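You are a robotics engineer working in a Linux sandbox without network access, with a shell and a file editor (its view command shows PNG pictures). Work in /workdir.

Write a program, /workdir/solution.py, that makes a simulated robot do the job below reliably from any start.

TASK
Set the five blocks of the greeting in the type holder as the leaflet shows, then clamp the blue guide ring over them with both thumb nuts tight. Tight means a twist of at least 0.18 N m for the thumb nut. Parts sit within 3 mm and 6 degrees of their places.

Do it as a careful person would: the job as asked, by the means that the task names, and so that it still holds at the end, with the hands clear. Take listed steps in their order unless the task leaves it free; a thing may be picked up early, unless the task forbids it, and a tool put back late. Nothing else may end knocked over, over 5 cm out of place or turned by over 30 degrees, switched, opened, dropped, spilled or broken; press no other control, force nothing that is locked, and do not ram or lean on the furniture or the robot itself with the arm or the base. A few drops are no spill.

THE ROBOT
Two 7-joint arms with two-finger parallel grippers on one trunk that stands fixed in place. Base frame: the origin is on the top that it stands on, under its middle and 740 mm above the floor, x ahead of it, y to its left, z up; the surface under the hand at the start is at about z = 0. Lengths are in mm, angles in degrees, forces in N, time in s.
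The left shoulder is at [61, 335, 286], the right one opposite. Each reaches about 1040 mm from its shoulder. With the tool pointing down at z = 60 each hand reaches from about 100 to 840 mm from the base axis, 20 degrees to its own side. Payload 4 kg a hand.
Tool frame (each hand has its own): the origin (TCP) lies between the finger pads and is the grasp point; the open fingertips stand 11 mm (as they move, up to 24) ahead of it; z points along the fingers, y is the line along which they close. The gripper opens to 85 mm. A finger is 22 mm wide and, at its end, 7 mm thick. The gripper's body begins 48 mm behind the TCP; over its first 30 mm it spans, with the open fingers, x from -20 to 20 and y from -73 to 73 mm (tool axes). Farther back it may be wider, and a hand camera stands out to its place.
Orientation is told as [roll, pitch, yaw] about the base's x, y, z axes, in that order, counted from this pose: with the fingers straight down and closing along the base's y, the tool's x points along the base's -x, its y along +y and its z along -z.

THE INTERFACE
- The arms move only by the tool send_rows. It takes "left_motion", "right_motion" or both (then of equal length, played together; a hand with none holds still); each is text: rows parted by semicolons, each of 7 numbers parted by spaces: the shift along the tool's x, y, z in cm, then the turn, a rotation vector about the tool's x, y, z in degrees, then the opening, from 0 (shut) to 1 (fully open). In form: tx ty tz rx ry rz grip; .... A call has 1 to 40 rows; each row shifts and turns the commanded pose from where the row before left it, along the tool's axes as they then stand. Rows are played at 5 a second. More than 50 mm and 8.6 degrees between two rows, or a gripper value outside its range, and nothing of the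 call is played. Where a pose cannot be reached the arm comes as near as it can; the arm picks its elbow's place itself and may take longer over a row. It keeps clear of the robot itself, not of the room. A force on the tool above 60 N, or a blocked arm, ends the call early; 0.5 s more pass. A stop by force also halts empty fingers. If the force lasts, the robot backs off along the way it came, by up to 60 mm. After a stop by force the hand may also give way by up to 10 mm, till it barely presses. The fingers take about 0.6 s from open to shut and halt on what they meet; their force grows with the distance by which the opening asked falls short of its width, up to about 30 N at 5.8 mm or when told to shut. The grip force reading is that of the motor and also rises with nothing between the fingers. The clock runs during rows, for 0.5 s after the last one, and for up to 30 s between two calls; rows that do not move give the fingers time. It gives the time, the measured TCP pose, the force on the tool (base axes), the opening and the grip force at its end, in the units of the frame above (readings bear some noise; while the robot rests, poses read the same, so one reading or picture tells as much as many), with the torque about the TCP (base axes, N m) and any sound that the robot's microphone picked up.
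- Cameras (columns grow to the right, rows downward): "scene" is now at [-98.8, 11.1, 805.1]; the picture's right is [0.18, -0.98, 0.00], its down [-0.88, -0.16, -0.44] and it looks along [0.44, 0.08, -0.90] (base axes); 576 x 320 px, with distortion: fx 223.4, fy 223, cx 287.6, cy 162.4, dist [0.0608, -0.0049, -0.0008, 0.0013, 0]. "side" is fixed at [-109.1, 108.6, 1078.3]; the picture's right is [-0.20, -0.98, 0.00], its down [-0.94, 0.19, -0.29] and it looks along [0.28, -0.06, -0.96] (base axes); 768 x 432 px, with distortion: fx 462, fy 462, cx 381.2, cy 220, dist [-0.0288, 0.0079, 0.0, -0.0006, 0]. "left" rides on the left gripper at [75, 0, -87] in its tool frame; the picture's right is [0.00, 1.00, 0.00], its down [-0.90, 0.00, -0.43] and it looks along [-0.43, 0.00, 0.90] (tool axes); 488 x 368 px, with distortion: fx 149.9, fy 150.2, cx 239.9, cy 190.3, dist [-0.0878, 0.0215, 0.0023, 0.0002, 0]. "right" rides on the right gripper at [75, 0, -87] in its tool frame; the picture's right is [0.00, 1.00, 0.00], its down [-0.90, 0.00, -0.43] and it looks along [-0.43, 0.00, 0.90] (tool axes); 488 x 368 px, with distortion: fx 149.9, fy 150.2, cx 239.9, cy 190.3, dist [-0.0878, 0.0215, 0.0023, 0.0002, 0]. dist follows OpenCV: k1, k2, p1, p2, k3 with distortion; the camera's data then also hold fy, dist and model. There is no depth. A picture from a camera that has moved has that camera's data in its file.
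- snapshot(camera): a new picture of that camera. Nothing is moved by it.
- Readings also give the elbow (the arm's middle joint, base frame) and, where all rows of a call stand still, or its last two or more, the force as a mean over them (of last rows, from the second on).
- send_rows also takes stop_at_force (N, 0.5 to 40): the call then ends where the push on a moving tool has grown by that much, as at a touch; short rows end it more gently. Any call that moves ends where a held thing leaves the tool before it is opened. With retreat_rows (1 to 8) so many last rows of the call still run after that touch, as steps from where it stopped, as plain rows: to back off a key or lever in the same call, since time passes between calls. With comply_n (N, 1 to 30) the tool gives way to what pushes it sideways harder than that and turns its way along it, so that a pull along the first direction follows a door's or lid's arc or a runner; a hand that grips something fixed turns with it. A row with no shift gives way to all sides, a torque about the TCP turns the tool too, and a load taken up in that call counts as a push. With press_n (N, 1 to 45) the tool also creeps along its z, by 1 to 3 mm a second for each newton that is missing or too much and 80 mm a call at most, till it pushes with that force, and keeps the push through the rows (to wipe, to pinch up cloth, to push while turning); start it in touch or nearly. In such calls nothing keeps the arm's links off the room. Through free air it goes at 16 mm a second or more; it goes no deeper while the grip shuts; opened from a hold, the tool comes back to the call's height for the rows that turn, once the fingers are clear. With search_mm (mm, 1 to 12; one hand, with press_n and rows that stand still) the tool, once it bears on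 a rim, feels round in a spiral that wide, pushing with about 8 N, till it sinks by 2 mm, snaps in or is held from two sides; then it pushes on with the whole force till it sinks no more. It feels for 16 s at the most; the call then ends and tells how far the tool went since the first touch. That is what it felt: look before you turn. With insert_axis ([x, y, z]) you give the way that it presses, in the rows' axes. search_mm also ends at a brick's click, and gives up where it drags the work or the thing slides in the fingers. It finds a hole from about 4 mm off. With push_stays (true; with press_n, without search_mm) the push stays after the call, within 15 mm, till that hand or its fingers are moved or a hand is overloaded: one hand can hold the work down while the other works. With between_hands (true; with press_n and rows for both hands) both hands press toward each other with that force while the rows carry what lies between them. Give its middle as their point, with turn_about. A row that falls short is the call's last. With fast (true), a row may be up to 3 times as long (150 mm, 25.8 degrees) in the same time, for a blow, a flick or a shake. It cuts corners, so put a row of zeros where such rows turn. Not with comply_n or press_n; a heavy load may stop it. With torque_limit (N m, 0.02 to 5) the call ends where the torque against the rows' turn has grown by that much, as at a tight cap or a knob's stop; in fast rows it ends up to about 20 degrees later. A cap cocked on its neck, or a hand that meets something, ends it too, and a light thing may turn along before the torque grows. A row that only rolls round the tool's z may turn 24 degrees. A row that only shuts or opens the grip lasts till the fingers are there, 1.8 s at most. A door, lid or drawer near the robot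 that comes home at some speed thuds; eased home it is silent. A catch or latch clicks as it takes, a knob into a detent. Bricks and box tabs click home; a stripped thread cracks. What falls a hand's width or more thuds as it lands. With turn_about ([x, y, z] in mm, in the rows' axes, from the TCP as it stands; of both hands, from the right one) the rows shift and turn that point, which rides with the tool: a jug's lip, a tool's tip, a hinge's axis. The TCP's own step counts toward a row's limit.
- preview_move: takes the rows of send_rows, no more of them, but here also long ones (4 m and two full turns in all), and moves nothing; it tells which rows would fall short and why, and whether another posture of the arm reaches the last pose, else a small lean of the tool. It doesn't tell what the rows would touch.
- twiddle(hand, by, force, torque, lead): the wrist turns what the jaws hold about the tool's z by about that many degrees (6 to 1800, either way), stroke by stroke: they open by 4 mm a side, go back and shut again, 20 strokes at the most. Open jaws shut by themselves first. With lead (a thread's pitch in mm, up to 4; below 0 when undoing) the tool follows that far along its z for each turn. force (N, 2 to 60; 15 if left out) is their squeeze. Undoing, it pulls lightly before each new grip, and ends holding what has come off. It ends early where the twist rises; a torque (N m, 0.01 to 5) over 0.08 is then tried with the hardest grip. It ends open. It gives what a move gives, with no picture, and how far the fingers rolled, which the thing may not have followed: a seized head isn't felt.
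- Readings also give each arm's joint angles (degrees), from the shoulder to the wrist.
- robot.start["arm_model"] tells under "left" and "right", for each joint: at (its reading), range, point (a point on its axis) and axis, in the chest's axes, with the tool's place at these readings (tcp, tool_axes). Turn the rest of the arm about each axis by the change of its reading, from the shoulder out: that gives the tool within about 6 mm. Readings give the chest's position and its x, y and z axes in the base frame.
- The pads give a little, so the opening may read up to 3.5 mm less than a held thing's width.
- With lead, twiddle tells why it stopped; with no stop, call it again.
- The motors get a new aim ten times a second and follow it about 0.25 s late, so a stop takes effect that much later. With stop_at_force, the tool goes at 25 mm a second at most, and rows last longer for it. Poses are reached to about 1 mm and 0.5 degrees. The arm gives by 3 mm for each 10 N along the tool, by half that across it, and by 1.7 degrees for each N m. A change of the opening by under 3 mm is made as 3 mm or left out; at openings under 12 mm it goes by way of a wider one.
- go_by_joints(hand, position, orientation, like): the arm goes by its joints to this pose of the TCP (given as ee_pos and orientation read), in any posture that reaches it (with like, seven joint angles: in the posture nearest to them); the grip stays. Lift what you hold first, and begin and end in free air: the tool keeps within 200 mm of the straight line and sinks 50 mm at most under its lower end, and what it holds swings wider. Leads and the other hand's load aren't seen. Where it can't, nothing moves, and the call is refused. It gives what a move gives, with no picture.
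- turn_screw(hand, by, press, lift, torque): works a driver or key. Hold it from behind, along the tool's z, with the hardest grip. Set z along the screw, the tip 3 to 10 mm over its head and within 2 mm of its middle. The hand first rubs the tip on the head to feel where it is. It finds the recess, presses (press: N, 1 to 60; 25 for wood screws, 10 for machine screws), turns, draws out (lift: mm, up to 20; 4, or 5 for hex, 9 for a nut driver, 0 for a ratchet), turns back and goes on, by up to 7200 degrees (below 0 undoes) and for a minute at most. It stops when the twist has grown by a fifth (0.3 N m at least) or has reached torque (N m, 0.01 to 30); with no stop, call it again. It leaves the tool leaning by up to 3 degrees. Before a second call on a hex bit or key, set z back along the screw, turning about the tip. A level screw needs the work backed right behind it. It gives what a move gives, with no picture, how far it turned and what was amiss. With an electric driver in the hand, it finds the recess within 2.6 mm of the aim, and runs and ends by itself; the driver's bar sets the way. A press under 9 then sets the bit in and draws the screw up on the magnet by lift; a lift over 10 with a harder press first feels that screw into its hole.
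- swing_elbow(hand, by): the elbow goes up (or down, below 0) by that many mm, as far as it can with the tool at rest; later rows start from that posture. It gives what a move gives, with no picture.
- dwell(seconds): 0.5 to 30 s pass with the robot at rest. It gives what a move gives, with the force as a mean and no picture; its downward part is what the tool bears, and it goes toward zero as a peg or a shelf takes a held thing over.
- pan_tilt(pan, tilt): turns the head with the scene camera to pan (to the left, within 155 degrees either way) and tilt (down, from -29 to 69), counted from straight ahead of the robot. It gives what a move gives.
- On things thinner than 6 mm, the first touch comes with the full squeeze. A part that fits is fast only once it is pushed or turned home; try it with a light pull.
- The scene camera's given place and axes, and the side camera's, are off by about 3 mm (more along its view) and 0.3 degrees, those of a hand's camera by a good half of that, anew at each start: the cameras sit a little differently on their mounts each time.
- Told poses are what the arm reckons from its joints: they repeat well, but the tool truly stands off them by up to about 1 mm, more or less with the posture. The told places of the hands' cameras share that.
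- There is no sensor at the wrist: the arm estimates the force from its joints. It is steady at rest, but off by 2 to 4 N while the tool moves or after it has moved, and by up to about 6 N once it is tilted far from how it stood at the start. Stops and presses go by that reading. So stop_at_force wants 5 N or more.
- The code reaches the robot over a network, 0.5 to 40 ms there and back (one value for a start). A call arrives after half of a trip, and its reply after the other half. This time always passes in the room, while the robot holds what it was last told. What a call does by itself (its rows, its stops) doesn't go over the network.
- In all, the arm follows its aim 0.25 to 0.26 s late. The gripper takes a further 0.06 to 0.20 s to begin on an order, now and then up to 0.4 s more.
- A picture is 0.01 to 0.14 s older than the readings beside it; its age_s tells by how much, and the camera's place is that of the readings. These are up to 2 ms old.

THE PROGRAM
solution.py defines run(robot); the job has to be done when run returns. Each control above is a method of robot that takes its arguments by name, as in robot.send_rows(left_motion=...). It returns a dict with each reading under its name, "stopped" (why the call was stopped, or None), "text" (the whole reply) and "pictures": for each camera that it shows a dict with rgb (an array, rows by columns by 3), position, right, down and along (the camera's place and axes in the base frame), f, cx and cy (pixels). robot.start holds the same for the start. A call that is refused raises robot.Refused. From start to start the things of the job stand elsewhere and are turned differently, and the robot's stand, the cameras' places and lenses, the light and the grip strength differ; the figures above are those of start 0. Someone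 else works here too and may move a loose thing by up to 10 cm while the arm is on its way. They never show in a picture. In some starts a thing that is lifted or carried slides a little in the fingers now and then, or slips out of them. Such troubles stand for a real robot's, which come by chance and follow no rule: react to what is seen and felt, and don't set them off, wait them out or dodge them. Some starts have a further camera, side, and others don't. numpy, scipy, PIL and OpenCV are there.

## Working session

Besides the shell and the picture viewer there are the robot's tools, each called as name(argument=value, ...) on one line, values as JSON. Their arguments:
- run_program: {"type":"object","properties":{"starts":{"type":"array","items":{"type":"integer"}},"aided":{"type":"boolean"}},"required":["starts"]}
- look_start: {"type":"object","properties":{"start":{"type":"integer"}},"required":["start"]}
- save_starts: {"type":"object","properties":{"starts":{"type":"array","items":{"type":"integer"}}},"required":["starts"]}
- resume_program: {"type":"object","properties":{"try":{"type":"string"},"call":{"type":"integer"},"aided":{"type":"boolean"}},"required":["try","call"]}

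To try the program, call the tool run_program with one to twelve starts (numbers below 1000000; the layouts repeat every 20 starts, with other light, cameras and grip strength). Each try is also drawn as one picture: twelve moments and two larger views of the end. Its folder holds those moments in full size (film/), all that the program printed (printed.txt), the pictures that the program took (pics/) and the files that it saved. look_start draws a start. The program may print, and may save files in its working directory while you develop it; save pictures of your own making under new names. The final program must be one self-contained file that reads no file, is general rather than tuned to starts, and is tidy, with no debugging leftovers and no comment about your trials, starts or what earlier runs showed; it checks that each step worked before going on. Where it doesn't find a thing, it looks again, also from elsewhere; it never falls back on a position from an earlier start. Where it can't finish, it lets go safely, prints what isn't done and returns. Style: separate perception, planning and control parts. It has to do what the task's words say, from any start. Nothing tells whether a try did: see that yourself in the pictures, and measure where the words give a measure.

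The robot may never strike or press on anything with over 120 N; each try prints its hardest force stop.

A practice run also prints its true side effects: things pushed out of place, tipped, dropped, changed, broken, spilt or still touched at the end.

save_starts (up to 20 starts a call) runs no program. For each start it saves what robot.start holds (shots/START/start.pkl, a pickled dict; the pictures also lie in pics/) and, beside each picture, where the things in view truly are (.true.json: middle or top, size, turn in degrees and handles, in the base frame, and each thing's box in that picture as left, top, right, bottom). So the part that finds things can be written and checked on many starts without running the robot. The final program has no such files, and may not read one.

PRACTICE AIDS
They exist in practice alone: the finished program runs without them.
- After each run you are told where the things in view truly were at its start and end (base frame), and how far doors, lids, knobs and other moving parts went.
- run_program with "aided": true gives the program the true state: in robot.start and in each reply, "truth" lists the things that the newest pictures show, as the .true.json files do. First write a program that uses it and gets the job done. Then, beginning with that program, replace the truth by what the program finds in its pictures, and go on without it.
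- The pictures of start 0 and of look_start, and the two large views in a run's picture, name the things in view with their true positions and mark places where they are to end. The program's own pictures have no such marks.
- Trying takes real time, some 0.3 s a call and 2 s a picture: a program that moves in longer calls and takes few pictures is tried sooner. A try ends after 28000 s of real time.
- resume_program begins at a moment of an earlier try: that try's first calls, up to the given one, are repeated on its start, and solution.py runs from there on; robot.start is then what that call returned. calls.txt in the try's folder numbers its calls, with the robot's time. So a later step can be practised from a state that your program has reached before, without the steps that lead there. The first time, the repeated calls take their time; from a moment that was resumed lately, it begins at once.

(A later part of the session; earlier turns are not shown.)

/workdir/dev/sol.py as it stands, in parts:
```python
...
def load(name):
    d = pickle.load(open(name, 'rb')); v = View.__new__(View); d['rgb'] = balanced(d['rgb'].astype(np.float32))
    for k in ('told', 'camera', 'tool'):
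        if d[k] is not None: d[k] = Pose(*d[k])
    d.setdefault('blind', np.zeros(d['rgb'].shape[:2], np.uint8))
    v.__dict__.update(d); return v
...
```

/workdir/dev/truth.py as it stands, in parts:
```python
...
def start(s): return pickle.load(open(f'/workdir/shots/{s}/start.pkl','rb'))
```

```bash
cd /workdir; cat src/b_view.py; cat dev/dbg.py; cat dev/tmap.py | head -30; cat dev/mkresume.py
```

```text
# ======================================================================================
# Perception: pictures, and fitting the edges of a known shape to them
# ======================================================================================

TABLE_COLOUR = np.array([72.0, 100.0, 107.0], np.float32)


def balanced(rgb):
    """The picture with its colours scaled so that the table has its usual colour."""
    smooth = cv2.GaussianBlur(rgb, (0, 0), 2.0)[::3, ::3].reshape(-1, 3)
    red, green, blue = smooth.T
    table = smooth[(green - red > 0.085 * (green + red + 20)) & (blue < 1.35 * green) & (blue > 0.8 * green)]
    return rgb * (TABLE_COLOUR / np.median(table, 0)) if len(table) > 200 else rgb


class View:
    """A picture with its camera. For a hand's camera it also holds the tool's pose."""

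    def __init__(self, picture, tool=None, opening=None):
        self.rgb = balanced(np.asarray(picture["rgb"], np.float32))
        self.told = Pose(picture["position"], np.array([picture[k] for k in ("right", "down", "along")]).T)
        self.camera = self.told
        self.focal = np.array([picture["f"], picture.get("fy", picture["f"])], float)
        self.middle = np.array([picture["cx"], picture["cy"]], float)
        self.dist = np.array(picture.get("dist", np.zeros(5)), float)
        self.tool, self.opening = tool, opening
        self.blind = np.zeros(self.rgb.shape[:2], np.uint8)

    @cached_property
    def masks(self):
        red, green, blue = np.moveaxis(cv2.GaussianBlur(self.rgb, (0, 0), 0.8), -1, 0)
        greenish = green - red > 0.065 * (green + red + 20)
        deep_blue = (blue > 1.28 * green + 3) & (blue > 1.5 * red + 8)
        warm = red - blue > 0.05 * (red + blue + 20)
        grey = ~greenish & ~deep_blue & ~warm
        masks = {"table": greenish & (blue < 1.26 * green) & (blue > red), "blue": deep_blue, "warm": warm,
                 "brass": (red - blue > 0.36 * (red + blue + 20)) & (green > 0.62 * red),
                 "paper": grey & (green > 105), "dark": grey & (green < 115),
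                 "print": ndimage.binary_dilation(warm | deep_blue, iterations=2)}
        return {name: mask.astype(np.float32) for name, mask in masks.items()}

    def mask_at(self, name, points):
        """How much of a colour the picture shows at these points; none outside the picture."""
        pixels = self.project(points)
        shown = ndimage.map_coordinates(self.masks[name], [pixels[..., 1], pixels[..., 0]], order=1)
        return shown * self.within(pixels, 0)

    def remount(self, mount):
        """Apply a correction of the camera's place on the hand (shift and turn in the tool's axes)."""
        self.camera = self.told.nudged(np.r_[self.tool.R @ mount[:3], self.tool.R @ mount[3:]])
        return self

    def project(self, points):
        q = (np.asarray(points, float) - self.camera.p) @ self.camera.R
        depth = np.maximum(q[..., 2], 1e-3)
        x, y = q[..., 0] / depth, q[..., 1] / depth
        k1, k2, p1, p2, k3 = self.dist
        r = np.minimum(x * x + y * y, 6.0)
        gain = 1 + r * (k1 + r * (k2 + r * k3))
        bent = [x * gain + 2 * p1 * x * y + p2 * (r + 2 * x * x), y * gain + p1 * (r + 2 * y * y) + 2 * p2 * x * y]
        return np.stack(bent, -1) * self.focal + self.middle

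    def rays(self, pixels):
        pixels = np.asarray(pixels, float)
        flat = ((pixels - self.middle) / self.focal).reshape(-1, 1, 2)
        xy = cv2.undistortPointsIter(flat, np.eye(3), self.dist, None, None, (cv2.TERM_CRITERIA_COUNT, 20, 0))
        xy = xy.reshape(pixels.shape)
        return np.concatenate([xy, np.ones_like(xy[..., :1])], -1) @ self.camera.R.T

    def on_level(self, pixels, z):
        rays = self.rays(pixels)
        return self.camera.p + rays * ((z - self.camera.p[2]) / np.minimum(rays[..., 2:], -1e-6))

    def sample(self, pixels):
        pixels = np.asarray(pixels, np.float32)
        return cv2.remap(self.rgb, pixels[..., 0], pixels[..., 1], cv2.INTER_CUBIC, borderMode=cv2.BORDER_REPLICATE)

    def within(self, pixels, border=2):
        size = np.array(self.rgb.shape[1::-1]) - 1
        return np.all((pixels >= border) & (pixels <= size - border), -1)

    def shadow(self, hulls):
        """The pixels that the convex hulls of some point sets cover."""
        mask = np.zeros_like(self.blind)
        for points in hulls:
            if np.all((points - self.camera.p) @ self.camera.R[:, 2] > 10):
                cv2.fillConvexPoly(mask, cv2.convexHull(np.round(self.project(points)).astype(np.int32)), 1)
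        return mask

    def hide(self, hulls):
        """Mark what a held thing keeps the camera from seeing."""
        self.blind = cv2.dilate(self.shadow(hulls), np.ones((7, 7), np.uint8))

    def blinded(self, blind):
        """The same picture with other pixels ruled out."""
        view = copy.copy(self)
        view.blind = np.broadcast_to(blind, self.blind.shape).astype(np.uint8)
        return view

    def sees(self, points, margin=2.0):
        """Which points lie in the picture and are not hidden by the camera's own gripper or its load."""
        points = np.asarray(points, float)
        pixels = self.project(points)
        seen = self.within(pixels) & (ndimage.map_coordinates(self.blind, [pixels[..., 1], pixels[..., 0]], order=0) == 0)
        if self.tool is not None:
            seen &= ~self.behind_gripper(points, margin)
        return seen

    def behind_gripper(self, points, margin):
        to_tool = self.tool.inverse()
        eye, local = to_tool(self.camera.p), to_tool(points)
        hidden = np.zeros(local.shape[:-1], bool)
        for low, high in gripper_boxes(self.opening):
            hidden |= crosses_box(eye, local, low - margin, high + margin)
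        return hidden


def gripper_boxes(opening):
    """Boxes in the tool's frame that hold the fingers, their links and the gripper's body."""
    half, tip = opening / 2, finger_reach(opening)
    boxes = [([-38, -45, -150], [38, 45, -72]), ([-20, -40, -72], [20, 40, -46])]
    for low, high in (([-11, half, tip - 38], [11, half + 7.5, tip]),
                      ([-14, half + 1, tip - 52], [14, half + 30, tip - 36]),
                      ([-20, min(half, 12), -80], [20, max(half + 31, 52), tip - 48])):
        boxes += [(low, high), ([low[0], -high[1], low[2]], [high[0], -low[1], high[2]])]
    return [(np.array(low, float), np.array(high, float)) for low, high in boxes]


def crosses_box(eye, points, low, high):
    """Whether the lines from the eye to the points pass through an axis-parallel box."""
    way = points - eye
    way = np.where(np.abs(way) < 1e-9, 1e-9, way)
    a, b = (low - eye) / way, (high - eye) / way
    enter, leave = np.minimum(a, b).max(-1), np.maximum(a, b).min(-1)
    return (enter < leave) & (enter < 1) & (leave > 0)


@dataclass
class Edges:
    """Points on a shape's level edges with their outward normals, and the mix of red, green and
    blue that is higher inside the edge than outside."""
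    points: np.ndarray
    normals: np.ndarray
    mix: np.ndarray

    @staticmethod
    def line(a, b, normal, mix, spacing=3.0):
        count = max(2, int(np.linalg.norm(np.subtract(b, a)) / spacing) + 1)
        return Edges(np.linspace(a, b, count), np.tile(np.array(normal, float), (count, 1)), np.tile(mix, (count, 1)))

    @staticmethod
    def circle(centre, radius, mix, spacing=2.5):
        """A negative radius makes a hole."""
        count = max(12, int(2 * np.pi * abs(radius) / spacing))
        out = np.array([heading(a) for a in np.arange(count) * 360.0 / count])
        return Edges(centre + abs(radius) * out, np.sign(radius) * out, np.tile(mix, (count, 1)))

    @staticmethod
    def rectangle(length, width, z, mix, corner, spacing=3.0):
        a, b = length / 2, width / 2
        sides = []
        for s in (1, -1):
            sides.append(Edges.line((corner - a, s * b, z), (a - corner, s * b, z), (0, s, 0), mix, spacing))
            sides.append(Edges.line((s * a, corner - b, z), (s * a, b - corner, z), (s, 0, 0), mix, spacing))
        return Edges.join(sides)

    @staticmethod
    def join(parts):
        return Edges(*(np.vstack([getattr(e, k) for e in parts]) for k in ("points", "normals", "mix")))

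    def only(self, keep):
        return Edges(self.points[keep], self.normals[keep], self.mix[keep])

    def facing(self, eye):
        """Tangent of the angle at which the eye looks onto the wall under each edge point."""
        sight = eye - self.points
        return (sight * self.normals).sum(1) / np.maximum(sight[:, 2], 1.0)


@dataclass
class EdgeHits:
    """Where the points of a shape's edges were found in a view."""
    view: View
    points: np.ndarray
    pixels: np.ndarray
    normals: np.ndarray
    weights: np.ndarray
    sought: int

    def misses(self, pose):
        return ((self.view.project(pose(self.points)) - self.pixels) * self.normals).sum(1)


def find_edges(view, shape, pose, reach):
    """Search up to `reach` pixels across each visible edge point for the strongest fitting step."""
    edges = shape(pose.inverse()(view.camera.p))
    edges = edges.only(view.sees(pose(edges.points)))
    if len(edges.points) == 0:
        return EdgeHits(view, edges.points, np.zeros((0, 2)), np.zeros((0, 2)), np.zeros(0), 0)
    at = view.project(pose(edges.points))
    along = view.project(pose(edges.points + 0.1 * np.cross(UP, edges.normals))) - at
    along /= np.linalg.norm(along, axis=1, keepdims=True) + 1e-12
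    across = along[:, ::-1] * [1, -1]
    outward = view.project(pose(edges.points + 0.1 * edges.normals)) - at
    across *= np.sign((across * outward).sum(1, keepdims=True))
    step, pad = 0.25, 8
    offsets = np.arange(-round(reach / step) - pad, round(reach / step) + pad + 1) * step
    line = at[:, None] + across[:, None] * offsets[:, None]
    colour = np.mean([view.sample(line + k * along[:, None]) for k in (-1, 0, 1)], 0)
    profile = np.einsum("nkc,nc->nk", colour, edges.mix)
    fall = -ndimage.gaussian_filter1d(profile, 0.55 / step, axis=1, order=1)[:, pad:-pad] / step
    offsets = offsets[pad:-pad]
    peak = np.argmax(fall * (1 - 0.4 * (offsets / reach) ** 2), 1)
    rows = np.arange(len(peak))
    for _ in range(3):
        peak = np.clip(peak, 1, len(offsets) - 2)
        before, here, after = (fall[rows, peak + k] for k in (-1, 0, 1))
        peak = peak + (after > here) - (before > here)
    peak = np.clip(peak, 1, len(offsets) - 2)
    before, here, after = (fall[rows, peak + k] for k in (-1, 0, 1))
    good = (here >= before) & (here >= after) & (here > 2.5)
    offset = offsets[peak] + step * 0.5 * (after - before) / np.maximum(2 * here - before - after, 1e-6)
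    pixels = at + across * offset[:, None]
    return EdgeHits(view, edges.points[good], pixels[good], across[good], np.minimum(here[good] / 8, 1), len(at))


def solve(residuals, size, steps=4):
    """Robust Gauss-Newton from zero. `residuals` gives (data, prior) in units of their scatter."""
    x = np.zeros(size)
    for _ in range(steps):
        data, prior = residuals(x)
        now = np.r_[data, prior]
        slopes = np.array([np.r_[residuals(x + 0.01 * e)] - now for e in np.eye(size)]).T / 0.01
        weight = np.r_[1 / np.sqrt(1 + (data / 1.5) ** 2), np.ones(len(prior))]
        x = x - np.linalg.lstsq(slopes * weight[:, None], now * weight, rcond=None)[0]
    return x


ON_TABLE = np.array([30.0, 30.0, 0.3, 0.05, 0.05, 30.0])     # how freely a fit may shift and turn a thing
EDGE_SCATTER = 0.3                                            # pixels


@dataclass
class Fit:
    pose: Pose
    share: float        # of the visible edge points, those that lie where the pose puts them
    count: int
    spread: float       # of those points across their main direction, in mm

    @property
    def is_sure(self):
        return self.share > 0.6 and self.count > 50 and self.spread > 20


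def fit_edges(views, shape, pose, freedom=ON_TABLE, reaches=(6, 3, 1.5, 1.5)):
    start = pose
    for reach in reaches:
        hits = [find_edges(view, shape, pose, reach) for view in views]
        scatter = max(EDGE_SCATTER, reach / 5)

        def residuals(x):
            moved = pose.nudged(x)
            return np.concatenate([h.misses(moved) * h.weights for h in hits]) / scatter, start.step_to(moved) / freedom

        pose = pose.nudged(solve(residuals, 6))
    close = np.vstack([h.points[np.abs(h.misses(pose)) < 0.7] for h in hits])
    spread = np.sqrt(max(np.linalg.eigvalsh(np.cov(close[:, :2].T))[0], 0.0)) if len(close) > 3 else 0.0
    return Fit(pose, len(close) / max(1, sum(h.sought for h in hits)), len(close), spread)


def fit_mount(views, shape, pose):
    """Find how the camera really sits on the hand, from views of one thing with the hand turned differently."""
    mount, start = np.zeros(6), pose
    mount_freedom = np.array([2.0, 2.0, 2.0, 0.15, 0.15, 0.05])
    for reach in (6, 3, 1.5, 1.5):
        hits = [find_edges(view.remount(mount), shape, pose, reach) for view in views]
        scatter = max(EDGE_SCATTER, reach / 5)

        def residuals(x):
            moved = pose.nudged(x[:6])
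            for view in views:
                view.remount(mount + x[6:])
            return (np.concatenate([h.misses(moved) * h.weights for h in hits]) / scatter,
                    np.r_[start.step_to(moved) / ON_TABLE, (mount + x[6:]) / mount_freedom])

        x = solve(residuals, 12)
        pose, mount = pose.nudged(x[:6]), mount + x[6:]
    for view in views:
        view.remount(mount)
    return mount, fit_edges(views, shape, pose, reaches=(1.5,))


NOT_TEAL = np.array([1.0, -0.8, -0.2])
BRIGHT = np.array([0.34, 0.33, 0.33])
BLUE = np.array([-0.3, -0.7, 1.0])
PAPER = np.array([1.0, -0.4, 0.0])
PLATE_POINTS = np.array([(x, y, PLATE_TOP) for x in (-65, -35, 0, 35, 65) for y in (-33, 33)], float)
RING_POINTS = np.array([(RING_OUTER + RING_INNER) / 2 * heading(a) for a in range(0, 360, 30)])
TAB_POINTS = np.array([(s * x, y, 0) for s in (1, -1) for x in (50, 56, 62, 68) for y in (-11, -7, 7, 11)], float)


def holder_shape(eye, ringed=False):
    """The plate's outline as it stands against the table, and the collars unless the ring hides them."""
    top, foot = (Edges.rectangle(*PLATE, z, NOT_TEAL, 9.0) for z in (PLATE_TOP, 0.0))
    rim = Edges.join([top.only(top.facing(eye) < 0.02), foot.only(foot.facing(eye) > (0.1 if ringed else np.inf))])

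    def sight_at(z):
        return rim.points + (eye - rim.points) * ((z - rim.points[:, 2]) / (eye[2] - rim.points[:, 2]))[:, None]

    hidden = np.zeros(len(rim.points), bool)
    for z in (COLLAR_TOP, COLLAR_TOP + RING_THICK, STUD_TOP) if ringed else (COLLAR_TOP,):
        x, y, _ = np.abs(sight_at(z)).T
        hidden |= np.hypot(x - STUD_X, y) < COLLAR_RADIUS + 3.5
        if ringed and z < STUD_TOP:
            hidden |= (np.hypot(x, y) < RING_OUTER + 3) | ((x < TAB_END + 3) & (y < TAB_WIDTH / 2 + 3))
    collars = [Edges.circle(np.array([x, 0.0, COLLAR_TOP]), COLLAR_RADIUS, BRIGHT, 2.0) for x in (STUD_X, -STUD_X)]
    return Edges.join([rim.only(~hidden)] + ([] if ringed else collars))


def ring_shape(eye):
    """The ring's origin is in its upper face."""
    outer = Edges.circle(np.zeros(3), RING_OUTER, BLUE)
    parts = [outer.only(np.abs(outer.points[:, 1]) > TAB_WIDTH / 2 + 3), Edges.circle(np.zeros(3), -RING_INNER, BLUE)]
    for s in (1, -1):
        parts.append(Edges.line((s * TAB_END, -8, 0), (s * TAB_END, 8, 0), (s, 0, 0), BLUE, 2.0))
        for y in (TAB_WIDTH / 2, -TAB_WIDTH / 2):
            parts.append(Edges.line((s * 47, y, 0), (s * 68, y, 0), (0, np.sign(y), 0), BLUE, 2.0))
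    edges = Edges.join(parts)
    holes = [Edges.circle(np.array([s * STUD_X, 0.0, 0.0]), -HOLE_RADIUS, BLUE, 1.3) for s in (1, -1)]
    return Edges.join([edges.only(edges.facing(eye) < 0.02)] + holes)


def fit_ring(views, guess, freedom):
    """The ring's pose, or None. Its circles fit however it is turned, so the turn is taken from the tabs."""
    def tabs_shown(pose):
        return np.concatenate([view.mask_at("blue", pose(TAB_POINTS))[view.sees(pose(TAB_POINTS))] for view in views])

    pose = fit_edges(views, ring_shape, guess, freedom, (10, 6, 3)).pose
    turned = [pose @ Pose.level((0, 0, 0), yaw) for yaw in sorted(range(-90, 90, 3), key=abs)]
    fit = fit_edges(views, ring_shape, max(turned, key=lambda p: np.sum(tabs_shown(p) - 0.5)), freedom)
    tabs = tabs_shown(fit.pose)
    note("ring fit", ps(fit.pose), round(fit.share, 2), fit.count, round(fit.spread), len(tabs), tabs.sum().round(1))  #dbg
    return fit.pose if fit.is_sure and fit.share > 0.72 and len(tabs) > 7 and tabs.mean() > 0.8 else None




import pickle, time
np.set_printoptions(suppress=True, linewidth=200, precision=2)
QUIET = []
LOG = {'n': 0, 'calls': 0, 'truth': None, 't0': time.time(), 'robot': None}
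def note(*a):
    if not QUIET: print('   [%d]' % LOG['calls'], *a)
def show(a, tag=''):
    r = a.reply; e = a.aim.step_to(a.pose)
    print('%-8s' % tag, a.pose.p.round(1), 'err', e.round(1), 'F', r[a.side+'_wrist_force'], 'w', a.opening, 'q', r[a.side+'_joint angles'], (a.stopped or '')[:90], r['t'])
def packed(v):
    d = dict(v.__dict__); d['rgb'] = d['rgb'].astype(np.float16); d.pop('masks', None)
    for k in ('told', 'camera', 'tool'):
        if d[k] is not None: d[k] = (d[k].p, d[k].R)
    return d
def keep(v, name):
    pickle.dump(packed(v), open(name+'.pkl', 'wb')); return v
def load(name):
    d = pickle.load(open(name, 'rb')); v = View.__new__(View); d['rgb'] = balanced(d['rgb'].astype(np.float32))
    for k in ('told', 'camera', 'tool'):
        if d[k] is not None: d[k] = Pose(*d[k])
    d.setdefault('blind', np.zeros(d['rgb'].shape[:2], np.uint8))
    v.__dict__.update(d); return v
def log_view(v):
    v.truth = LOG['truth']
    keep(v, 'v%03d' % LOG['calls']); note('view', v.tool.p.round() if v.tool else '')
def true(r, name):
    t = [t for t in r['truth'] if t['name'].startswith({'a': 'shortest', 'nut': 'thumb', 'ring': 'guide', 'holder': 'type h', 'rest': 'ring rest'}.get(name, name))]
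    return [Pose.level(x['centre'], x['yaw']) for x in t]
def ps(P): return '%s yaw %.2f tilt %.2f' % (P.p.round(2), P.yaw, P.tilt)
def report(world):
    note('leaflet', ps(world.leaflet))
    for t in world.things: note('thing', t.kind, ps(t.pose), t.view is not None, round(t.sureness, 2))
def flat(o):
    if isinstance(o, Pose): return ('Pose', o.p, o.R)
    if isinstance(o, View): return ('View',)
    if isinstance(o, (Thing, World, Arm, Load, Grasp, Cell, Job)): return ('obj', type(o).__name__, {k: flat(v) for k, v in o.__dict__.items() if k not in ('robot', 'reply', 'troubles')})
    if isinstance(o, list): return [flat(v) for v in o]
    if isinstance(o, dict): return {k: flat(v) for k, v in o.items()}
    return o
def unflat(o, robot):
    if isinstance(o, tuple) and o and isinstance(o[0], str):
        if o[0] == 'Pose': return Pose(*o[1:])
        if o[0] == 'View': return View.__new__(View)
        if o[0] == 'obj':
            x = globals()[o[1]].__new__(globals()[o[1]]); x.__dict__.update({k: unflat(v, robot) for k, v in o[2].items()})
            if o[1] in ('Arm', 'Cell'): x.robot = robot
            if o[1] == 'Job': x.troubles = (Setback, robot.Refused)
            return x
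    if isinstance(o, list): return [unflat(v, robot) for v in o]
    if isinstance(o, dict): return {k: unflat(v, robot) for k, v in o.items()}
    return o
def checkpoint(job):
    pickle.dump(flat(job), open('cp%03d.pkl' % LOG['calls'], 'wb')); print('== checkpoint', LOG['calls'], job.to_do[:1], 'real %.0f' % (time.time()-LOG['t0']))
class Counted:
    def __init__(self, robot): self.robot = robot; self.start = robot.start; self.Refused = robot.Refused
    def __getattr__(self, name):
        f = getattr(self.robot, name)
        def call(**k):
            LOG['calls'] += 1
            r = f(**k)
            if r.get('stopped') and "row's line" not in r['stopped']: note('STOP', r['stopped'][:200])
            if name == 'snapshot' and r.get('truth'): LOG['truth'] = r['truth']
            for line in r.get('text', '').split('\n'):
                if any(w in line.lower() for w in ('sound', 'heard', 'thud', 'crack', 'click')): note('SOUND', line[:200])
            for key in r:
                if 'sound' in key or 'hear' in key or 'micro' in key: note('SOUND', key, r[key])
            return r
        return call
plain_run = run
def run(robot):
    plain_run(Counted(robot))
def peek(arm, tag=''):
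    v = arm.snapshot(); log_view(v); note('peek', tag, arm.opening, arm.reply[arm.side + '_wrist_force'])
import sys,glob; sys.path.insert(0,'dev')
from sol import *
import cv2
ims=[]
for d in sorted(glob.glob('runs/02[129]*')):
    f=sorted(glob.glob(d+'/cp*.pkl'),key=lambda s:int(s.split('cp')[-1][:-4]))
    if not f: continue
    f=f[-1]
    class R: Refused=Exception
    job=unflat(pickle.load(open(f,'rb')),R)
    w=job.cell.world; m=table_map(20.0); raw=w.table
    front=w.leaflet.inverse()(m)[...,1]<0
    lab,n=ndimage.label(ndimage.binary_opening(raw&front,np.ones((5,5))))
    w.table=lab==np.bincount(lab[lab>0]).argmax()
    inside=w.on_table(m,0.0)
    depth=-w.leaflet.inverse()(m[w.table])[:,1].min()
    out=-w.leaflet.inverse()(m)[...,1]>depth+10
    im=np.dstack([raw*200,inside*100+raw*100,inside*100+out*120]).astype(np.uint8)
    print(d,depth.round())
    ims.append(np.pad(cv2.resize(im,None,fx=3,fy=3,interpolation=cv2.INTER_NEAREST),((3,3),(3,3),(0,0)),constant_values=255))
while len(ims)%5: ims.append(ims[0]*0)
cv2.imwrite('dev/v.png',np.vstack([np.hstack(ims[i:i+5]) for i in range(0,len(ims),5)]))
# mkresume.py RUN CALL [exp.py] : builds solution.py that goes on from a checkpoint
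import sys,glob,base64,subprocess,zlib
d=sorted(glob.glob('runs/%s*'%sys.argv[1]))[0]; n=int(sys.argv[2])
cp=max(int(f[-7:-4]) if f[-8]=='p' else int(f[-8:-4]) for f in glob.glob(d+'/cp*.pkl') if int(f.split('/cp')[1][:-4])<=n)
data=base64.b64encode(zlib.compress(open(f'{d}/cp{cp:03d}.pkl','rb').read())).decode()
extra=open(sys.argv[3]).read() if len(sys.argv)>3 else 'def go_on(job):\n    job.run()\n'
open('dev/_resume.py','w').write(f'''
import base64, zlib
{extra}
def run(robot):
    LOG['calls'] = {n}
    robot = Counted(robot)
    job = unflat(pickle.loads(zlib.decompress(base64.b64decode("{data}"))), robot)
    for arm in job.cell.arms.values(): arm.read(robot.start)
    go_on(job)
''')
subprocess.run(['./build.sh','dev','dev/_resume.py'],check=True)
print('resume', d.split('/')[-1], n)
```

save_starts(starts=[1018,1038,1058,1078,1098,1118,1013,1033,1053,1002,1022,1006,1026,1014,1034,1000])

```text
shots/1018: start.pkl, pics/000_scene.true.json, pics/000_right.true.json, pics/000_left.true.json, pics/000_side.true.json
shots/1038: start.pkl, pics/000_scene.true.json, pics/000_right.true.json, pics/000_left.true.json, pics/000_side.true.json
shots/1058: start.pkl, pics/000_scene.true.json, pics/000_right.true.json, pics/000_left.true.json, pics/000_side.true.json
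shots/1078: start.pkl, pics/000_scene.true.json, pics/000_right.true.json, pics/000_left.true.json, pics/000_side.true.json
shots/1098: start.pkl, pics/000_scene.true.json, pics/000_right.true.json, pics/000_left.true.json, pics/000_side.true.json
shots/1118: start.pkl, pics/000_scene.true.json, pics/000_right.true.json, pics/000_left.true.json, pics/000_side.true.json
shots/1013: start.pkl, pics/000_scene.true.json, pics/000_right.true.json, pics/000_left.true.json, pics/000_side.true.json
shots/1033: start.pkl, pics/000_scene.true.json, pics/000_right.true.json, pics/000_left.true.json, pics/000_side.true.json
shots/1053: start.pkl, pics/000_scene.true.json, pics/000_right.true.json, pics/000_left.true.json, pics/000_side.true.json
shots/1002: start.pkl, pics/000_scene.true.json, pics/000_right.true.json, pics/000_left.true.json, pics/000_side.true.json
shots/1022: start.pkl, pics/000_scene.true.json, pics/000_right.true.json, pics/000_left.true.json, pics/000_side.true.json
shots/1006: start.pkl, pics/000_scene.true.json, pics/000_right.true.json, pics/000_left.true.json, pics/000_side.true.json
shots/1026: start.pkl, pics/000_scene.true.json, pics/000_right.true.json, pics/000_left.true.json, pics/000_side.true.json
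shots/1014: start.pkl, pics/000_scene.true.json, pics/000_right.true.json, pics/000_left.true.json, pics/000_side.true.json
shots/1034: start.pkl, pics/000_scene.true.json, pics/000_right.true.json, pics/000_left.true.json, pics/000_side.true.json
shots/1000: start.pkl, pics/000_scene.true.json, pics/000_right.true.json, pics/000_left.true.json, pics/000_side.true.json
```

```bash
cd /workdir; cp -r src backup/src_$(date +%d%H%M); python3 - <<'E'
import pickle
for s in [1018, 1038, 1058, 1078, 1098, 1118, 1013, 1033, 1053, 1002, 1022, 1006, 1026, 1014, 1034, 1000]:
    d=pickle.load(open(f'shots/{s}/start.pkl','rb'))
    print(s,d['left_ee_pos'],d['left_joint angles'],d['right_ee_pos'],d['right_joint angles'])
E
cat build.sh; grep -h "straightened" runs/*/printed.txt | head
```

```text
1018 [455.6, 60.8, 258.8] [21.0, 26.9, -20.4, 82.3, 9.5, 72.5, 137.7] [550.8, -421.2, 257.7] [19.0, 34.0, 51.5, 79.9, -26.5, 78.6, -147.1]
1038 [375.4, 21.4, 257.2] [25.8, 22.9, -26.5, 89.8, 10.6, 69.7, 125.9] [407.7, -359.7, 343.6] [112.1, -36.9, 75.1, 95.8, 35.5, 94.1, 142.4]
1058 [543.9, 17.3, 305.8] [25.3, 39.6, -17.7, 51.2, 11.2, 90.5, 140.9] [501.8, -366.0, 291.2] [37.9, 29.7, 68.4, 87.3, -27.7, 81.7, -148.1]
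1078 [376.2, 9.4, 270.3] [41.1, 21.3, -5.9, 87.0, 2.3, 71.7, 132.7] [476.1, -408.1, 256.7] [27.6, 24.2, 55.6, 95.3, -21.0, 71.7, -147.7]
1098 [600.3, 96.9, 241.2] [7.6, 46.1, -37.7, 57.1, 26.4, 84.0, 141.4] [374.7, -267.0, 328.2] [120.4, -32.0, 73.9, 102.3, 30.7, 87.9, 129.5]
1118 [539.8, 64.8, 335.3] [18.1, 35.7, -23.8, 54.0, 13.7, 92.6, 142.8] [527.4, -363.4, 290.3] [30.7, 29.7, 57.4, 82.2, -25.0, 81.5, -153.1]
1013 [465.2, 369.5, 245.4] [25.5, 19.6, 42.3, 99.2, -14.3, 66.8, -159.3] [375.7, -15.7, 253.9] [42.8, 21.4, -2.6, 90.0, 1.0, 68.6, 134.4]
1033 [376.8, 264.8, 332.1] [114.4, -20.4, 81.7, 101.5, 20.5, 82.0, 143.8] [375.2, -29.7, 279.1] [39.2, 18.9, -5.7, 88.9, 1.9, 72.1, 135.0]
1053 [453.3, 299.8, 293.8] [-127.9, -51.4, -72.5, 92.9, -49.6, 101.7, -128.7] [366.7, -82.3, 333.0] [26.8, 12.5, -15.2, 88.0, 3.3, 80.0, 137.7]
1002 [441.5, 128.8, 329.3] [-1.7, 21.9, -43.5, 81.4, 14.9, 82.5, 138.4] [471.7, -268.4, 313.3] [-37.4, 34.8, -79.2, 86.1, 34.1, 87.1, 138.4]
1022 [538.1, 76.1, 285.2] [14.3, 35.8, -27.0, 64.1, 15.5, 83.5, 141.5] [534.7, -386.4, 289.1] [25.7, 30.3, 54.5, 80.3, -24.5, 81.7, -151.5]
1006 [436.1, 147.3, 240.7] [-0.3, 22.8, -36.6, 95.8, 14.7, 66.3, 139.8] [480.7, -331.5, 313.2] [-44.3, 32.3, -73.8, 85.4, 31.0, 85.3, 150.5]
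1026 [536.4, 87.5, 256.4] [11.7, 35.9, -28.5, 69.8, 16.6, 78.1, 141.2] [558.6, -383.5, 249.0] [23.6, 35.0, 52.2, 80.4, -27.6, 77.8, -150.8]
1014 [374.5, -38.7, 336.8] [50.1, 24.0, 1.1, 70.4, -0.4, 85.6, 130.9] [460.1, -609.8, 254.6] [-22.4, 27.2, 20.1, 81.9, -9.5, 72.6, -136.7]
1034 [374.8, -33.4, 344.3] [49.6, 23.3, 1.1, 70.0, -0.4, 86.7, 131.4] [449.9, -625.0, 273.5] [-21.4, 26.8, 25.2, 79.7, -11.4, 75.9, -132.9]
1000 [459.9, 422.3, 249.8] [27.6, 23.2, 57.5, 98.6, -20.7, 69.6, -144.9] [373.1, -47.9, 340.8] [35.5, 15.5, -8.7, 82.2, 2.3, 82.4, 135.8]
#!/bin/bash
# usage: build.sh            the final file
#        build.sh dev [exp]  with logging, and an experiment's run() at the end
if [ "$1" = dev ]; then shift; cat src/[a-z]_*.py dev/dbg.py "$@" > solution.py; else cat src/[a-z]_*.py | grep -v '#dbg$' > solution.py; fi
cat src/[a-z]_*.py dev/dbg.py > dev/sol.py
python3 -m py_compile solution.py
   [6] straightened [-52.  11.   0.  65.   0. 105. 120.] [-50.5  11.1   2.   64.   -0.1 105.  120.6]
   [4] straightened [-76.  11.  -0.  66.   0. 105. 120.] [  74.8   11.    -1.4   64.1    0.1  104.8 -120.3]
```

```bash
cd /workdir; cat src/g_grasp.py
```

```text
# ======================================================================================
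# Planning: grasps
# ======================================================================================

LEANS = (0.0, 12.0, -12.0, 24.0, -24.0, 36.0, -36.0)
STEEPEST_LEAN, CAMERA_LEAN = 62.0, 50.0     # the second is toward the side of the camera, which would meet the table
TOP_GRIP = 4.7              # the fingers are thin over this length, and thicker behind it
FINGER_HALF = 11.0


@dataclass
class Grasp:
    tool: Pose              # in the frame of the thing
    width: float
    opening: float          # on the way to the thing
    release: float          # on the way from it
    effort: float
    up: tuple = (0.0, 0.0, 1.0)     # the thing's axis that points up when it is set down

    @property
    def turns_left(self):
        """Quarter turns that the thing is from upright when it has been set down."""
        return round(1 - self.up[2])


def grasps_at(tips, yaw, width, lean=0.0, effort=0.0, gaps=(7.0, 3.5)):
    """Grasps that lean about the closing line, with the lower corners of the fingertips at the height of a point."""
    lift = FINGER_HALF * abs(np.sin(np.radians(lean)))
    tool = Pose.tool(tips + UP * lift, yaw) @ Pose(R=turn((0, lean, 0))) @ Pose(-UP * finger_reach(width))
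    return [Grasp(tool, width, width + 2 * gap, width + 5.0, effort + abs(lean) / 30 + (gaps[0] - gap) / 8) for gap in gaps]


def ring_grasps(angles, leans):
    """By the wall, so that the ring stays round; and as deep as what it lies on allows."""
    return [grasp for angle, flip, lean, depth in itertools.product(angles, (90, -90), leans, (6.5, 4.9))
            for grasp in grasps_at(39.1 * heading(angle) - UP * depth, angle + flip, 11.2, lean, abs(wrap(angle - 90, 180)) / 60 + 0.6 * (6.5 - depth), (5.5,))]


def seating_grasps(kind, world):
    """The grasps in which a thing can be put into its seat. Beside a row of blocks only the fingers' thin ends have room."""
    if kind == "ring":
        return ring_grasps((90, 270), LEANS[:5])
    if kind == "nut":
        return [grasp for yaw in range(0, 360, 15) for grasp in grasps_at(UP * (4 - NUT_HEIGHT / 2), yaw, 2 * NUT_RADIUS)]
    if kind == "lovely":
        return [grasp for yaw in (90, 270) for grasp in grasps_at(UP * (BLOCK_HEIGHT / 2 - TOP_GRIP), yaw, BLOCK_LENGTH[kind])]
    narrow = any(world.one(name, placed=True) for name, (_, y) in SLOTS.items() if y != SLOTS[kind][1])
    depths = (TOP_GRIP,) if narrow else (11.0, TOP_GRIP)
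    return [grasp for yaw in (0, 180) for depth in depths
            for grasp in grasps_at(UP * (BLOCK_HEIGHT / 2 - depth), yaw, BLOCK_WIDTH, effort=(depths[0] - depth) / 10)]


def carrying_grasps(kind):
    """The grasps in which an upright thing can be set down elsewhere on the table."""
    if kind == "ring":
        return ring_grasps((90, 270, 65, 115, 245, 295, 40, 140, 220, 320), LEANS)
    if kind == "holder":
        return [grasp for y in (33.7, -33.7) for yaw in (0, 180) for lean in LEANS[:5]
                for grasp in grasps_at(np.array([0, y, POCKET_FLOOR + 1.5]), yaw, 24.4, lean, gaps=(7.5,))]
    tips = UP * (3.0 - half_size(kind)[2])
    if kind == "nut":
        return [grasp for yaw in range(0, 360, 30) for lean in LEANS for grasp in grasps_at(tips, yaw, 2 * NUT_RADIUS, lean)]
    return [grasp for yaw, width in ((0, BLOCK_WIDTH), (90, BLOCK_LENGTH[kind])) for flip in (0, 180) for lean in LEANS
            for up in (4, 15) for grasp in grasps_at(tips + UP * up, yaw + flip, width, lean, yaw / 300 + up / 20)]


def grip_planes(kind, pose):
    """For each line along which a stray block or nut can be gripped: axes with y along it, the width, and points
    between the places that the pads may touch, each for about 10 mm^2."""
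    if kind == "nut":
        level = bearing(np.cross(pose.R[2], UP))
        head = np.outer(spaced(NUT_HEAD / 2, 1.0) + (NUT_HEIGHT - NUT_HEAD) / 2, UP)
        if abs(pose.R[2, 2]) > 0.95:
            return [(turn(UP * angle), 2 * NUT_RADIUS, head) for angle in range(0, 360, 30)]
        foot = np.array([5.0 * heading(angle) for angle in range(0, 360, 45)])
        return [plane for axes in (turn(UP * (level + 90)), turn(UP * (level - 90)))
                for plane in ((axes, 2 * NUT_RADIUS, head), (axes @ turn((90, 0, 0)), NUT_HEIGHT, foot))]
    planes = []
    for axis, sign in FACES:
        closing, across = sign * np.eye(3)[axis], np.eye(3)[axis - 1]
        face = itertools.product(*([0.0] if i == axis else spaced(half, 3.1) for i, half in enumerate(half_size(kind))))
        planes.append((np.c_[np.cross(closing, across), closing, across], 2 * half_size(kind)[axis], np.array(list(face))))
    return planes


def stray_grasps(kind, pose):
    """Grasps from all sides. One that leans to one side and sets the thing down leaning to the other gives it a quarter turn."""
    if kind == "ring":
        return carrying_grasps(kind)
    grasps, random = [], np.random.default_rng(0)
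    for (axes, width, contact), angle in itertools.product(grip_planes(kind, pose), range(0, 360, 15)):
        R = axes @ turn((0, angle, 0))
        for up in (*axes.T[::2], *-axes.T[::2]):
            lean_now, lean_then = np.degrees(np.arccos(np.clip([-pose.R[2] @ R[:, 2], -up @ R[:, 2]], -1, 1)))
            half_height = (corners(kind) @ up).max()
            camera_dip = np.degrees(np.arcsin(np.clip(max(-pose.R[2] @ R[:, 0], -up @ R[:, 0]), -1, 1)))
            if max(lean_now, lean_then) > STEEPEST_LEAN or camera_dip > CAMERA_LEAN or half_height > 20:
                continue
            tips = random.uniform((-1, 0, -1), (1, 0, 1), (400, 3)) * (np.abs(contact @ R).max(0) + [8, 0, 8]) @ R.T
            x, _, z = np.moveaxis((contact - tips[:, None]) @ R, -1, 0)
            area = 10 * np.clip(np.minimum(FINGER_HALF - np.abs(x), -z) / 3, 0, 1).sum(1)
            ends = tips[:, None] + np.outer((FINGER_HALF, -FINGER_HALF), R[:, 0])
            good = (area > 30) & (z.min(1) > -40) & (pose(ends)[..., 2].min(1) > 1.5) & ((ends @ up).min(1) > -half_height - 0.5)
            effort = 4 * (1 - up[2]) + (lean_now + lean_then) / 90 + half_height / 15
            grasps += [Grasp(Pose(tips[i], R) @ Pose(-UP * finger_reach(width)), width, width + 2 * gap, width + 8.0,
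                             effort + 60 / area[i] + (6 - gap) / 5, tuple(up)) for i in np.flatnonzero(good)[:16] for gap in (6.0, 3.0)]
    return grasps


def takes(side, pose, grasps, obstacles, shunned=()):
    """(cost, grasp) of the grasps in which a hand can take a thing that lies so, the easiest first.
    Tool poses that have been tried in vain are shunned."""
    for cost, grasp in sorted(((strain(side, pose @ grasp.tool) + grasp.effort, grasp) for grasp in grasps), key=lambda o: o[0]):
        tool = pose @ grasp.tool
        if cost < np.inf and all(np.linalg.norm(tool.step_to(tried) / [5, 5, 5, 3, 3, 3]) > 4 for tried in shunned) \
                and can_lower(side, tool, grasp.opening, obstacles) and clearances(side, [tool], grasp.width, obstacles).min() > 0:
            yield cost, grasp


# ======================================================================================
# Planning: the moves that bring a thing to its seat
# ======================================================================================

WEDGE = 12.0                # the tilt with which the last block is worked in between the others
STROKE = 150.0              # by which a nut is turned at a time


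@dataclass
class Move:
    side: str
    thing: Thing
    grasp: Grasp
    target: Pose            # of the thing: its seat, or a free spot on the way there
    final: bool = False


def other(side):
    return "left" if side == "right" else "right"


def seats(kind, world):
    """Poses in the holder's frame in which a thing is where it belongs."""
    if kind != "nut":
        return [SEATS[kind]] + ([SEATS[kind] @ HALF_TURN] if kind == "ring" else [])
    return [Pose.level(seat.p, yaw) for seat in world.free_studs for yaw in range(0, 360, 45)]


def wedged(seat, sign, share=1.0):
    """The last block's pose, tilted so that its foot leads with the edge on the side of that sign."""
    edge = Pose((0, sign * BLOCK_WIDTH / 2, -BLOCK_HEIGHT / 2))
    return seat @ edge @ Pose(R=turn((-sign * share * WEDGE, 0, 0))) @ edge.inverse()


def wedge_sides(side, seat, grasp, obstacles):
    """The sides to which the hand can tilt the last block, the easier first."""
    tools = {sign: wedged(seat.shifted(UP * BLOCK_HEIGHT), sign) @ grasp.tool for sign in (1, -1)}
    return sorted((sign for sign, tool in tools.items() if strain(side, tool) < np.inf and can_lower(side, tool, grasp.width, obstacles, 20.0)),
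                  key=lambda sign: strain(side, tools[sign]))


def seat_strain(side, kind, tool):
    """A nut is begun with the wrist turned back for the first stroke."""
    return strain(side, tool) + (np.inf if kind == "nut" and abs(polar(side, tool)[3] - STROKE / 2) > 30 else 0.0)


def can_seat(side, kind, seat, grasp, obstacles):
    tool = seat @ grasp.tool
    if seat_strain(side, kind, tool) == np.inf or not can_lower(side, tool, grasp.release, obstacles):
        return False
    if kind == "nut":
        sweep = [tool @ Pose.level((0, 0, 0), angle) for angle in range(0, 360, 30)]
        return clearances(side, sweep, 40.0, [solid for solid in obstacles if solid not in ROBOT_SOLIDS]).min() > 0
    return kind != "lovely" or bool(wedge_sides(side, seat, grasp, obstacles))


def round_holder(world, but=()):
    """The obstacles to a hand that works in the holder."""
    return solids(world, [t for t in world.things if t.placed or t.kind == "holder" or t in but])


def direct_move(side, thing, pose, world, holder=None):
    """The move that brings a thing from this pose straight into its seat, or None."""
    obstacles, round_it = solids(world, [thing]), round_holder(world, [thing])
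    targets = [(holder or world.holder.pose) @ seat for seat in seats(thing.kind, world)]
    options = []
    for cost, grasp in itertools.islice(takes(side, pose, seating_grasps(thing.kind, world), obstacles, world.shunned), 8):
        options += [(cost + seat_strain(side, thing.kind, target @ grasp.tool), grasp, target) for target in targets]
    for cost, grasp, target in sorted(options, key=lambda o: o[0]):
        if cost < np.inf and can_seat(side, thing.kind, target, grasp, round_it):
            return Move(side, thing, grasp, target, True)
    return None


def is_free(world, kind, pose, obstacles, room):
    points = pose(outline_points(kind))
    return world.on_table(points, 40.0).all() and all(solid.distance(points).min() > room for solid in obstacles if solid is not TABLE)


def free_spots(kind, near, side, world, obstacles):
    """Places on the table that suit an arm and have room all round, the nearest to a point first."""
    size = TAB_END if kind == "ring" else half_size(kind).max()
    spots = table_map(20.0)[ndimage.binary_erosion(world.table)]
    radius = np.linalg.norm(spots[:, :2] - ARM_AXIS[side], axis=1)
    room = np.min([solid.distance(spots + 10 * UP) for solid in obstacles if solid is not TABLE], 0) - size
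    cost = np.linalg.norm(spots - near, axis=1) + 3 * np.maximum(np.abs(radius - HANDY_RADIUS) - 160, 0) + 3 * np.maximum(40 - room, 0)
    good = (radius > 260) & (radius < 700) & (room > 15) & world.on_table(spots, 50.0 + size)
    return spots[good][np.argsort(cost[good])]


def lying_poses(kind, up, spot):
    """Poses of a thing that lies on a spot of the table with this axis up, turned every way."""
    lie = Pose(-UP * (np.vstack(hulls(kind)) @ up).min(), Rotation.align_vectors([UP], [up])[0].as_matrix())
    return [Pose.level(spot, yaw) @ lie for yaw in range(0, 360, 30)]


def can_set_down(side, target, grasp, obstacles):
    """The fingertips may meet the table just before the thing does."""
    tool = target.shifted(2 * UP) @ grasp.tool
    return strain(side, tool) < np.inf and can_lower(side, tool, grasp.release, obstacles)


def drop_off(side, kind, grasp, near, world, but=()):
    """Poses on the table in which a held thing can be set down. One that has to be turned further goes far enough out for that."""
    obstacles = solids(world, but)
    spots = free_spots(kind, near, side, world, obstacles)
    for spot in sorted(spots, key=lambda spot: grasp.turns_left > 0 and apart(spot, ARM_AXIS[side]) < TURNING_RADIUS)[:90:3]:
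        targets = sorted(lying_poses(kind, grasp.up, spot), key=lambda target: strain(side, target @ grasp.tool))
        yield from itertools.islice((target for target in targets if can_set_down(side, target, grasp, obstacles)), 4)


def relay_move(side, main, thing, world):
    """A move to a free spot from which the main arm can bring the thing straight into its seat, or None."""
    obstacles = solids(world, [thing])
    options = list(itertools.islice(takes(side, thing.pose, carrying_grasps(thing.kind), obstacles, world.shunned), 4))
    spots = [spot for spot in free_spots(thing.kind, (thing.pose.p + world.holder.pose.p) / 2, main, world, obstacles)
             if 200 < apart(spot, ARM_AXIS[side]) < 760]
    for spot in spots[:60:2] if options else ():
        pairs = [(cost + strain(side, target @ grasp.tool) + abs(wrap(target.yaw - thing.pose.yaw)) / 400, grasp, target)
                 for cost, grasp in options for target in lying_poses(thing.kind, UP, spot)]
        for _, grasp, target in sorted(pairs, key=lambda o: o[0])[:12]:
            if can_set_down(side, target, grasp, obstacles) and direct_move(main, thing, target, world):
                return Move(side, thing, grasp, target)
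    return None


def next_move(main, thing, world):
    return (direct_move(main, thing, thing.pose, world) or relay_move(main, main, thing, world)
            or relay_move(other(main), main, thing, world))


def can_turn(side, kind, pose, turns_left, obstacles):
    """Whether a thing that lies so can be given a quarter turn toward upright on the spot."""
    grasps = sorted((grasp for grasp in stray_grasps(kind, pose) if grasp.turns_left < turns_left), key=lambda grasp: grasp.effort)
    return any(can_set_down(side, target, grasp, obstacles) for _, grasp in takes(side, pose, grasps[:40], obstacles)
               for target in lying_poses(kind, grasp.up, pose.p * SIDEWAYS))


def stray_move(side, thing, world, margin):
    """A move that puts a stray on a free spot: upright, or so that the next move can turn it toward that. Or None."""
    kind, obstacles = thing.kind, solids(world, [thing])
    for _, grasp in itertools.islice(takes(side, thing.pose, stray_grasps(kind, thing.pose), solids(world, [thing], margin), world.shunned), 60):
        for target in itertools.islice(drop_off(side, kind, grasp, thing.pose.p, world, [thing]), 16):
            if not grasp.turns_left or can_turn(side, kind, target, grasp.turns_left, obstacles):
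                return Move(side, thing, grasp, target)
    return None


def urgency(stray):
    """The topmost stray goes first; of the set type, the middle row."""
    return stray.pose(np.vstack(hulls(stray.kind)))[:, 2].max() + (stray.kind == "lovely")


def clearing_move(main, thing, world):
    """The move of a stray by the main arm or the other, with room to spare or else with little."""
    moves = (stray_move(side, thing, world, margin) for margin in (2.5, 0.5) for side in (main, other(main)))
    return next(filter(None, moves), None)


def is_workable(side, holder, world):
    """Whether an arm can put all that is still to come into a holder that stands so."""
    obstacles = [TABLE] + room_solids(world.leaflet)
    studs = [holder((x, 0, 55.0)) for x in (STUD_X, -STUD_X)]
    if not Posture(side, [Pose.tool(stud, 0.0) for stud in studs]).is_possible(12.0):
        return False
    for kind in dict.fromkeys(world.to_do):
        grasps = seating_grasps(kind, world)
        for _, alike in itertools.groupby(seats(kind, world), key=lambda seat: seat.p[0]):
            if not any(can_seat(side, kind, holder @ seat, grasp, obstacles) for seat in alike for grasp in grasps):
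                return False
    return True


def holder_slide(side, main, world):
    """The shortest straight slide of the holder to where the main arm can work in it, or None."""
    holder, obstacles = world.holder, round_holder(world)
    options = list(takes(side, holder.pose, carrying_grasps("holder"), obstacles))
    for distance, turned, direction in itertools.product((15, 30, 45, 65, 90, 120, 160), (0, 20, -20), range(0, 360, 20)) if options else ():
        way = [holder.pose.nudged(share * np.r_[distance * heading(direction), 0, 0, turned]) for share in np.linspace(0.2, 1, 5)]
        short = way[-1].shifted(-8 * heading(direction))
        if all(is_free(world, "holder", pose, obstacles, 3.0) for pose in way) and is_workable(main, way[-1], world) and is_workable(main, short, world):
            for _, grasp in options:
                if all(strain(side, pose @ grasp.tool) < np.inf and can_lower(side, pose @ grasp.tool, grasp.opening, obstacles) for pose in way):
                    return Move(side, holder, grasp, way[-1])
    return None


def burden(side, holder, world):
    """A rough count of the extra moves that the job takes with this arm as the main one."""
    total = 0.0 if is_workable(side, holder, world) else 3.5
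    for thing in world.things:
        if thing.kind in PARTS and not thing.placed and not direct_move(side, thing, thing.pose, world, holder):
            reached = any(takes(side, thing.pose, carrying_grasps(thing.kind), solids(world, [thing])))
            total += (1.0 if reached else 3.0) * (3.0 if thing.kind == "ring" else 1.0)
    return total + abs(apart(holder.p, ARM_AXIS[side]) - HANDY_RADIUS) / 200
```

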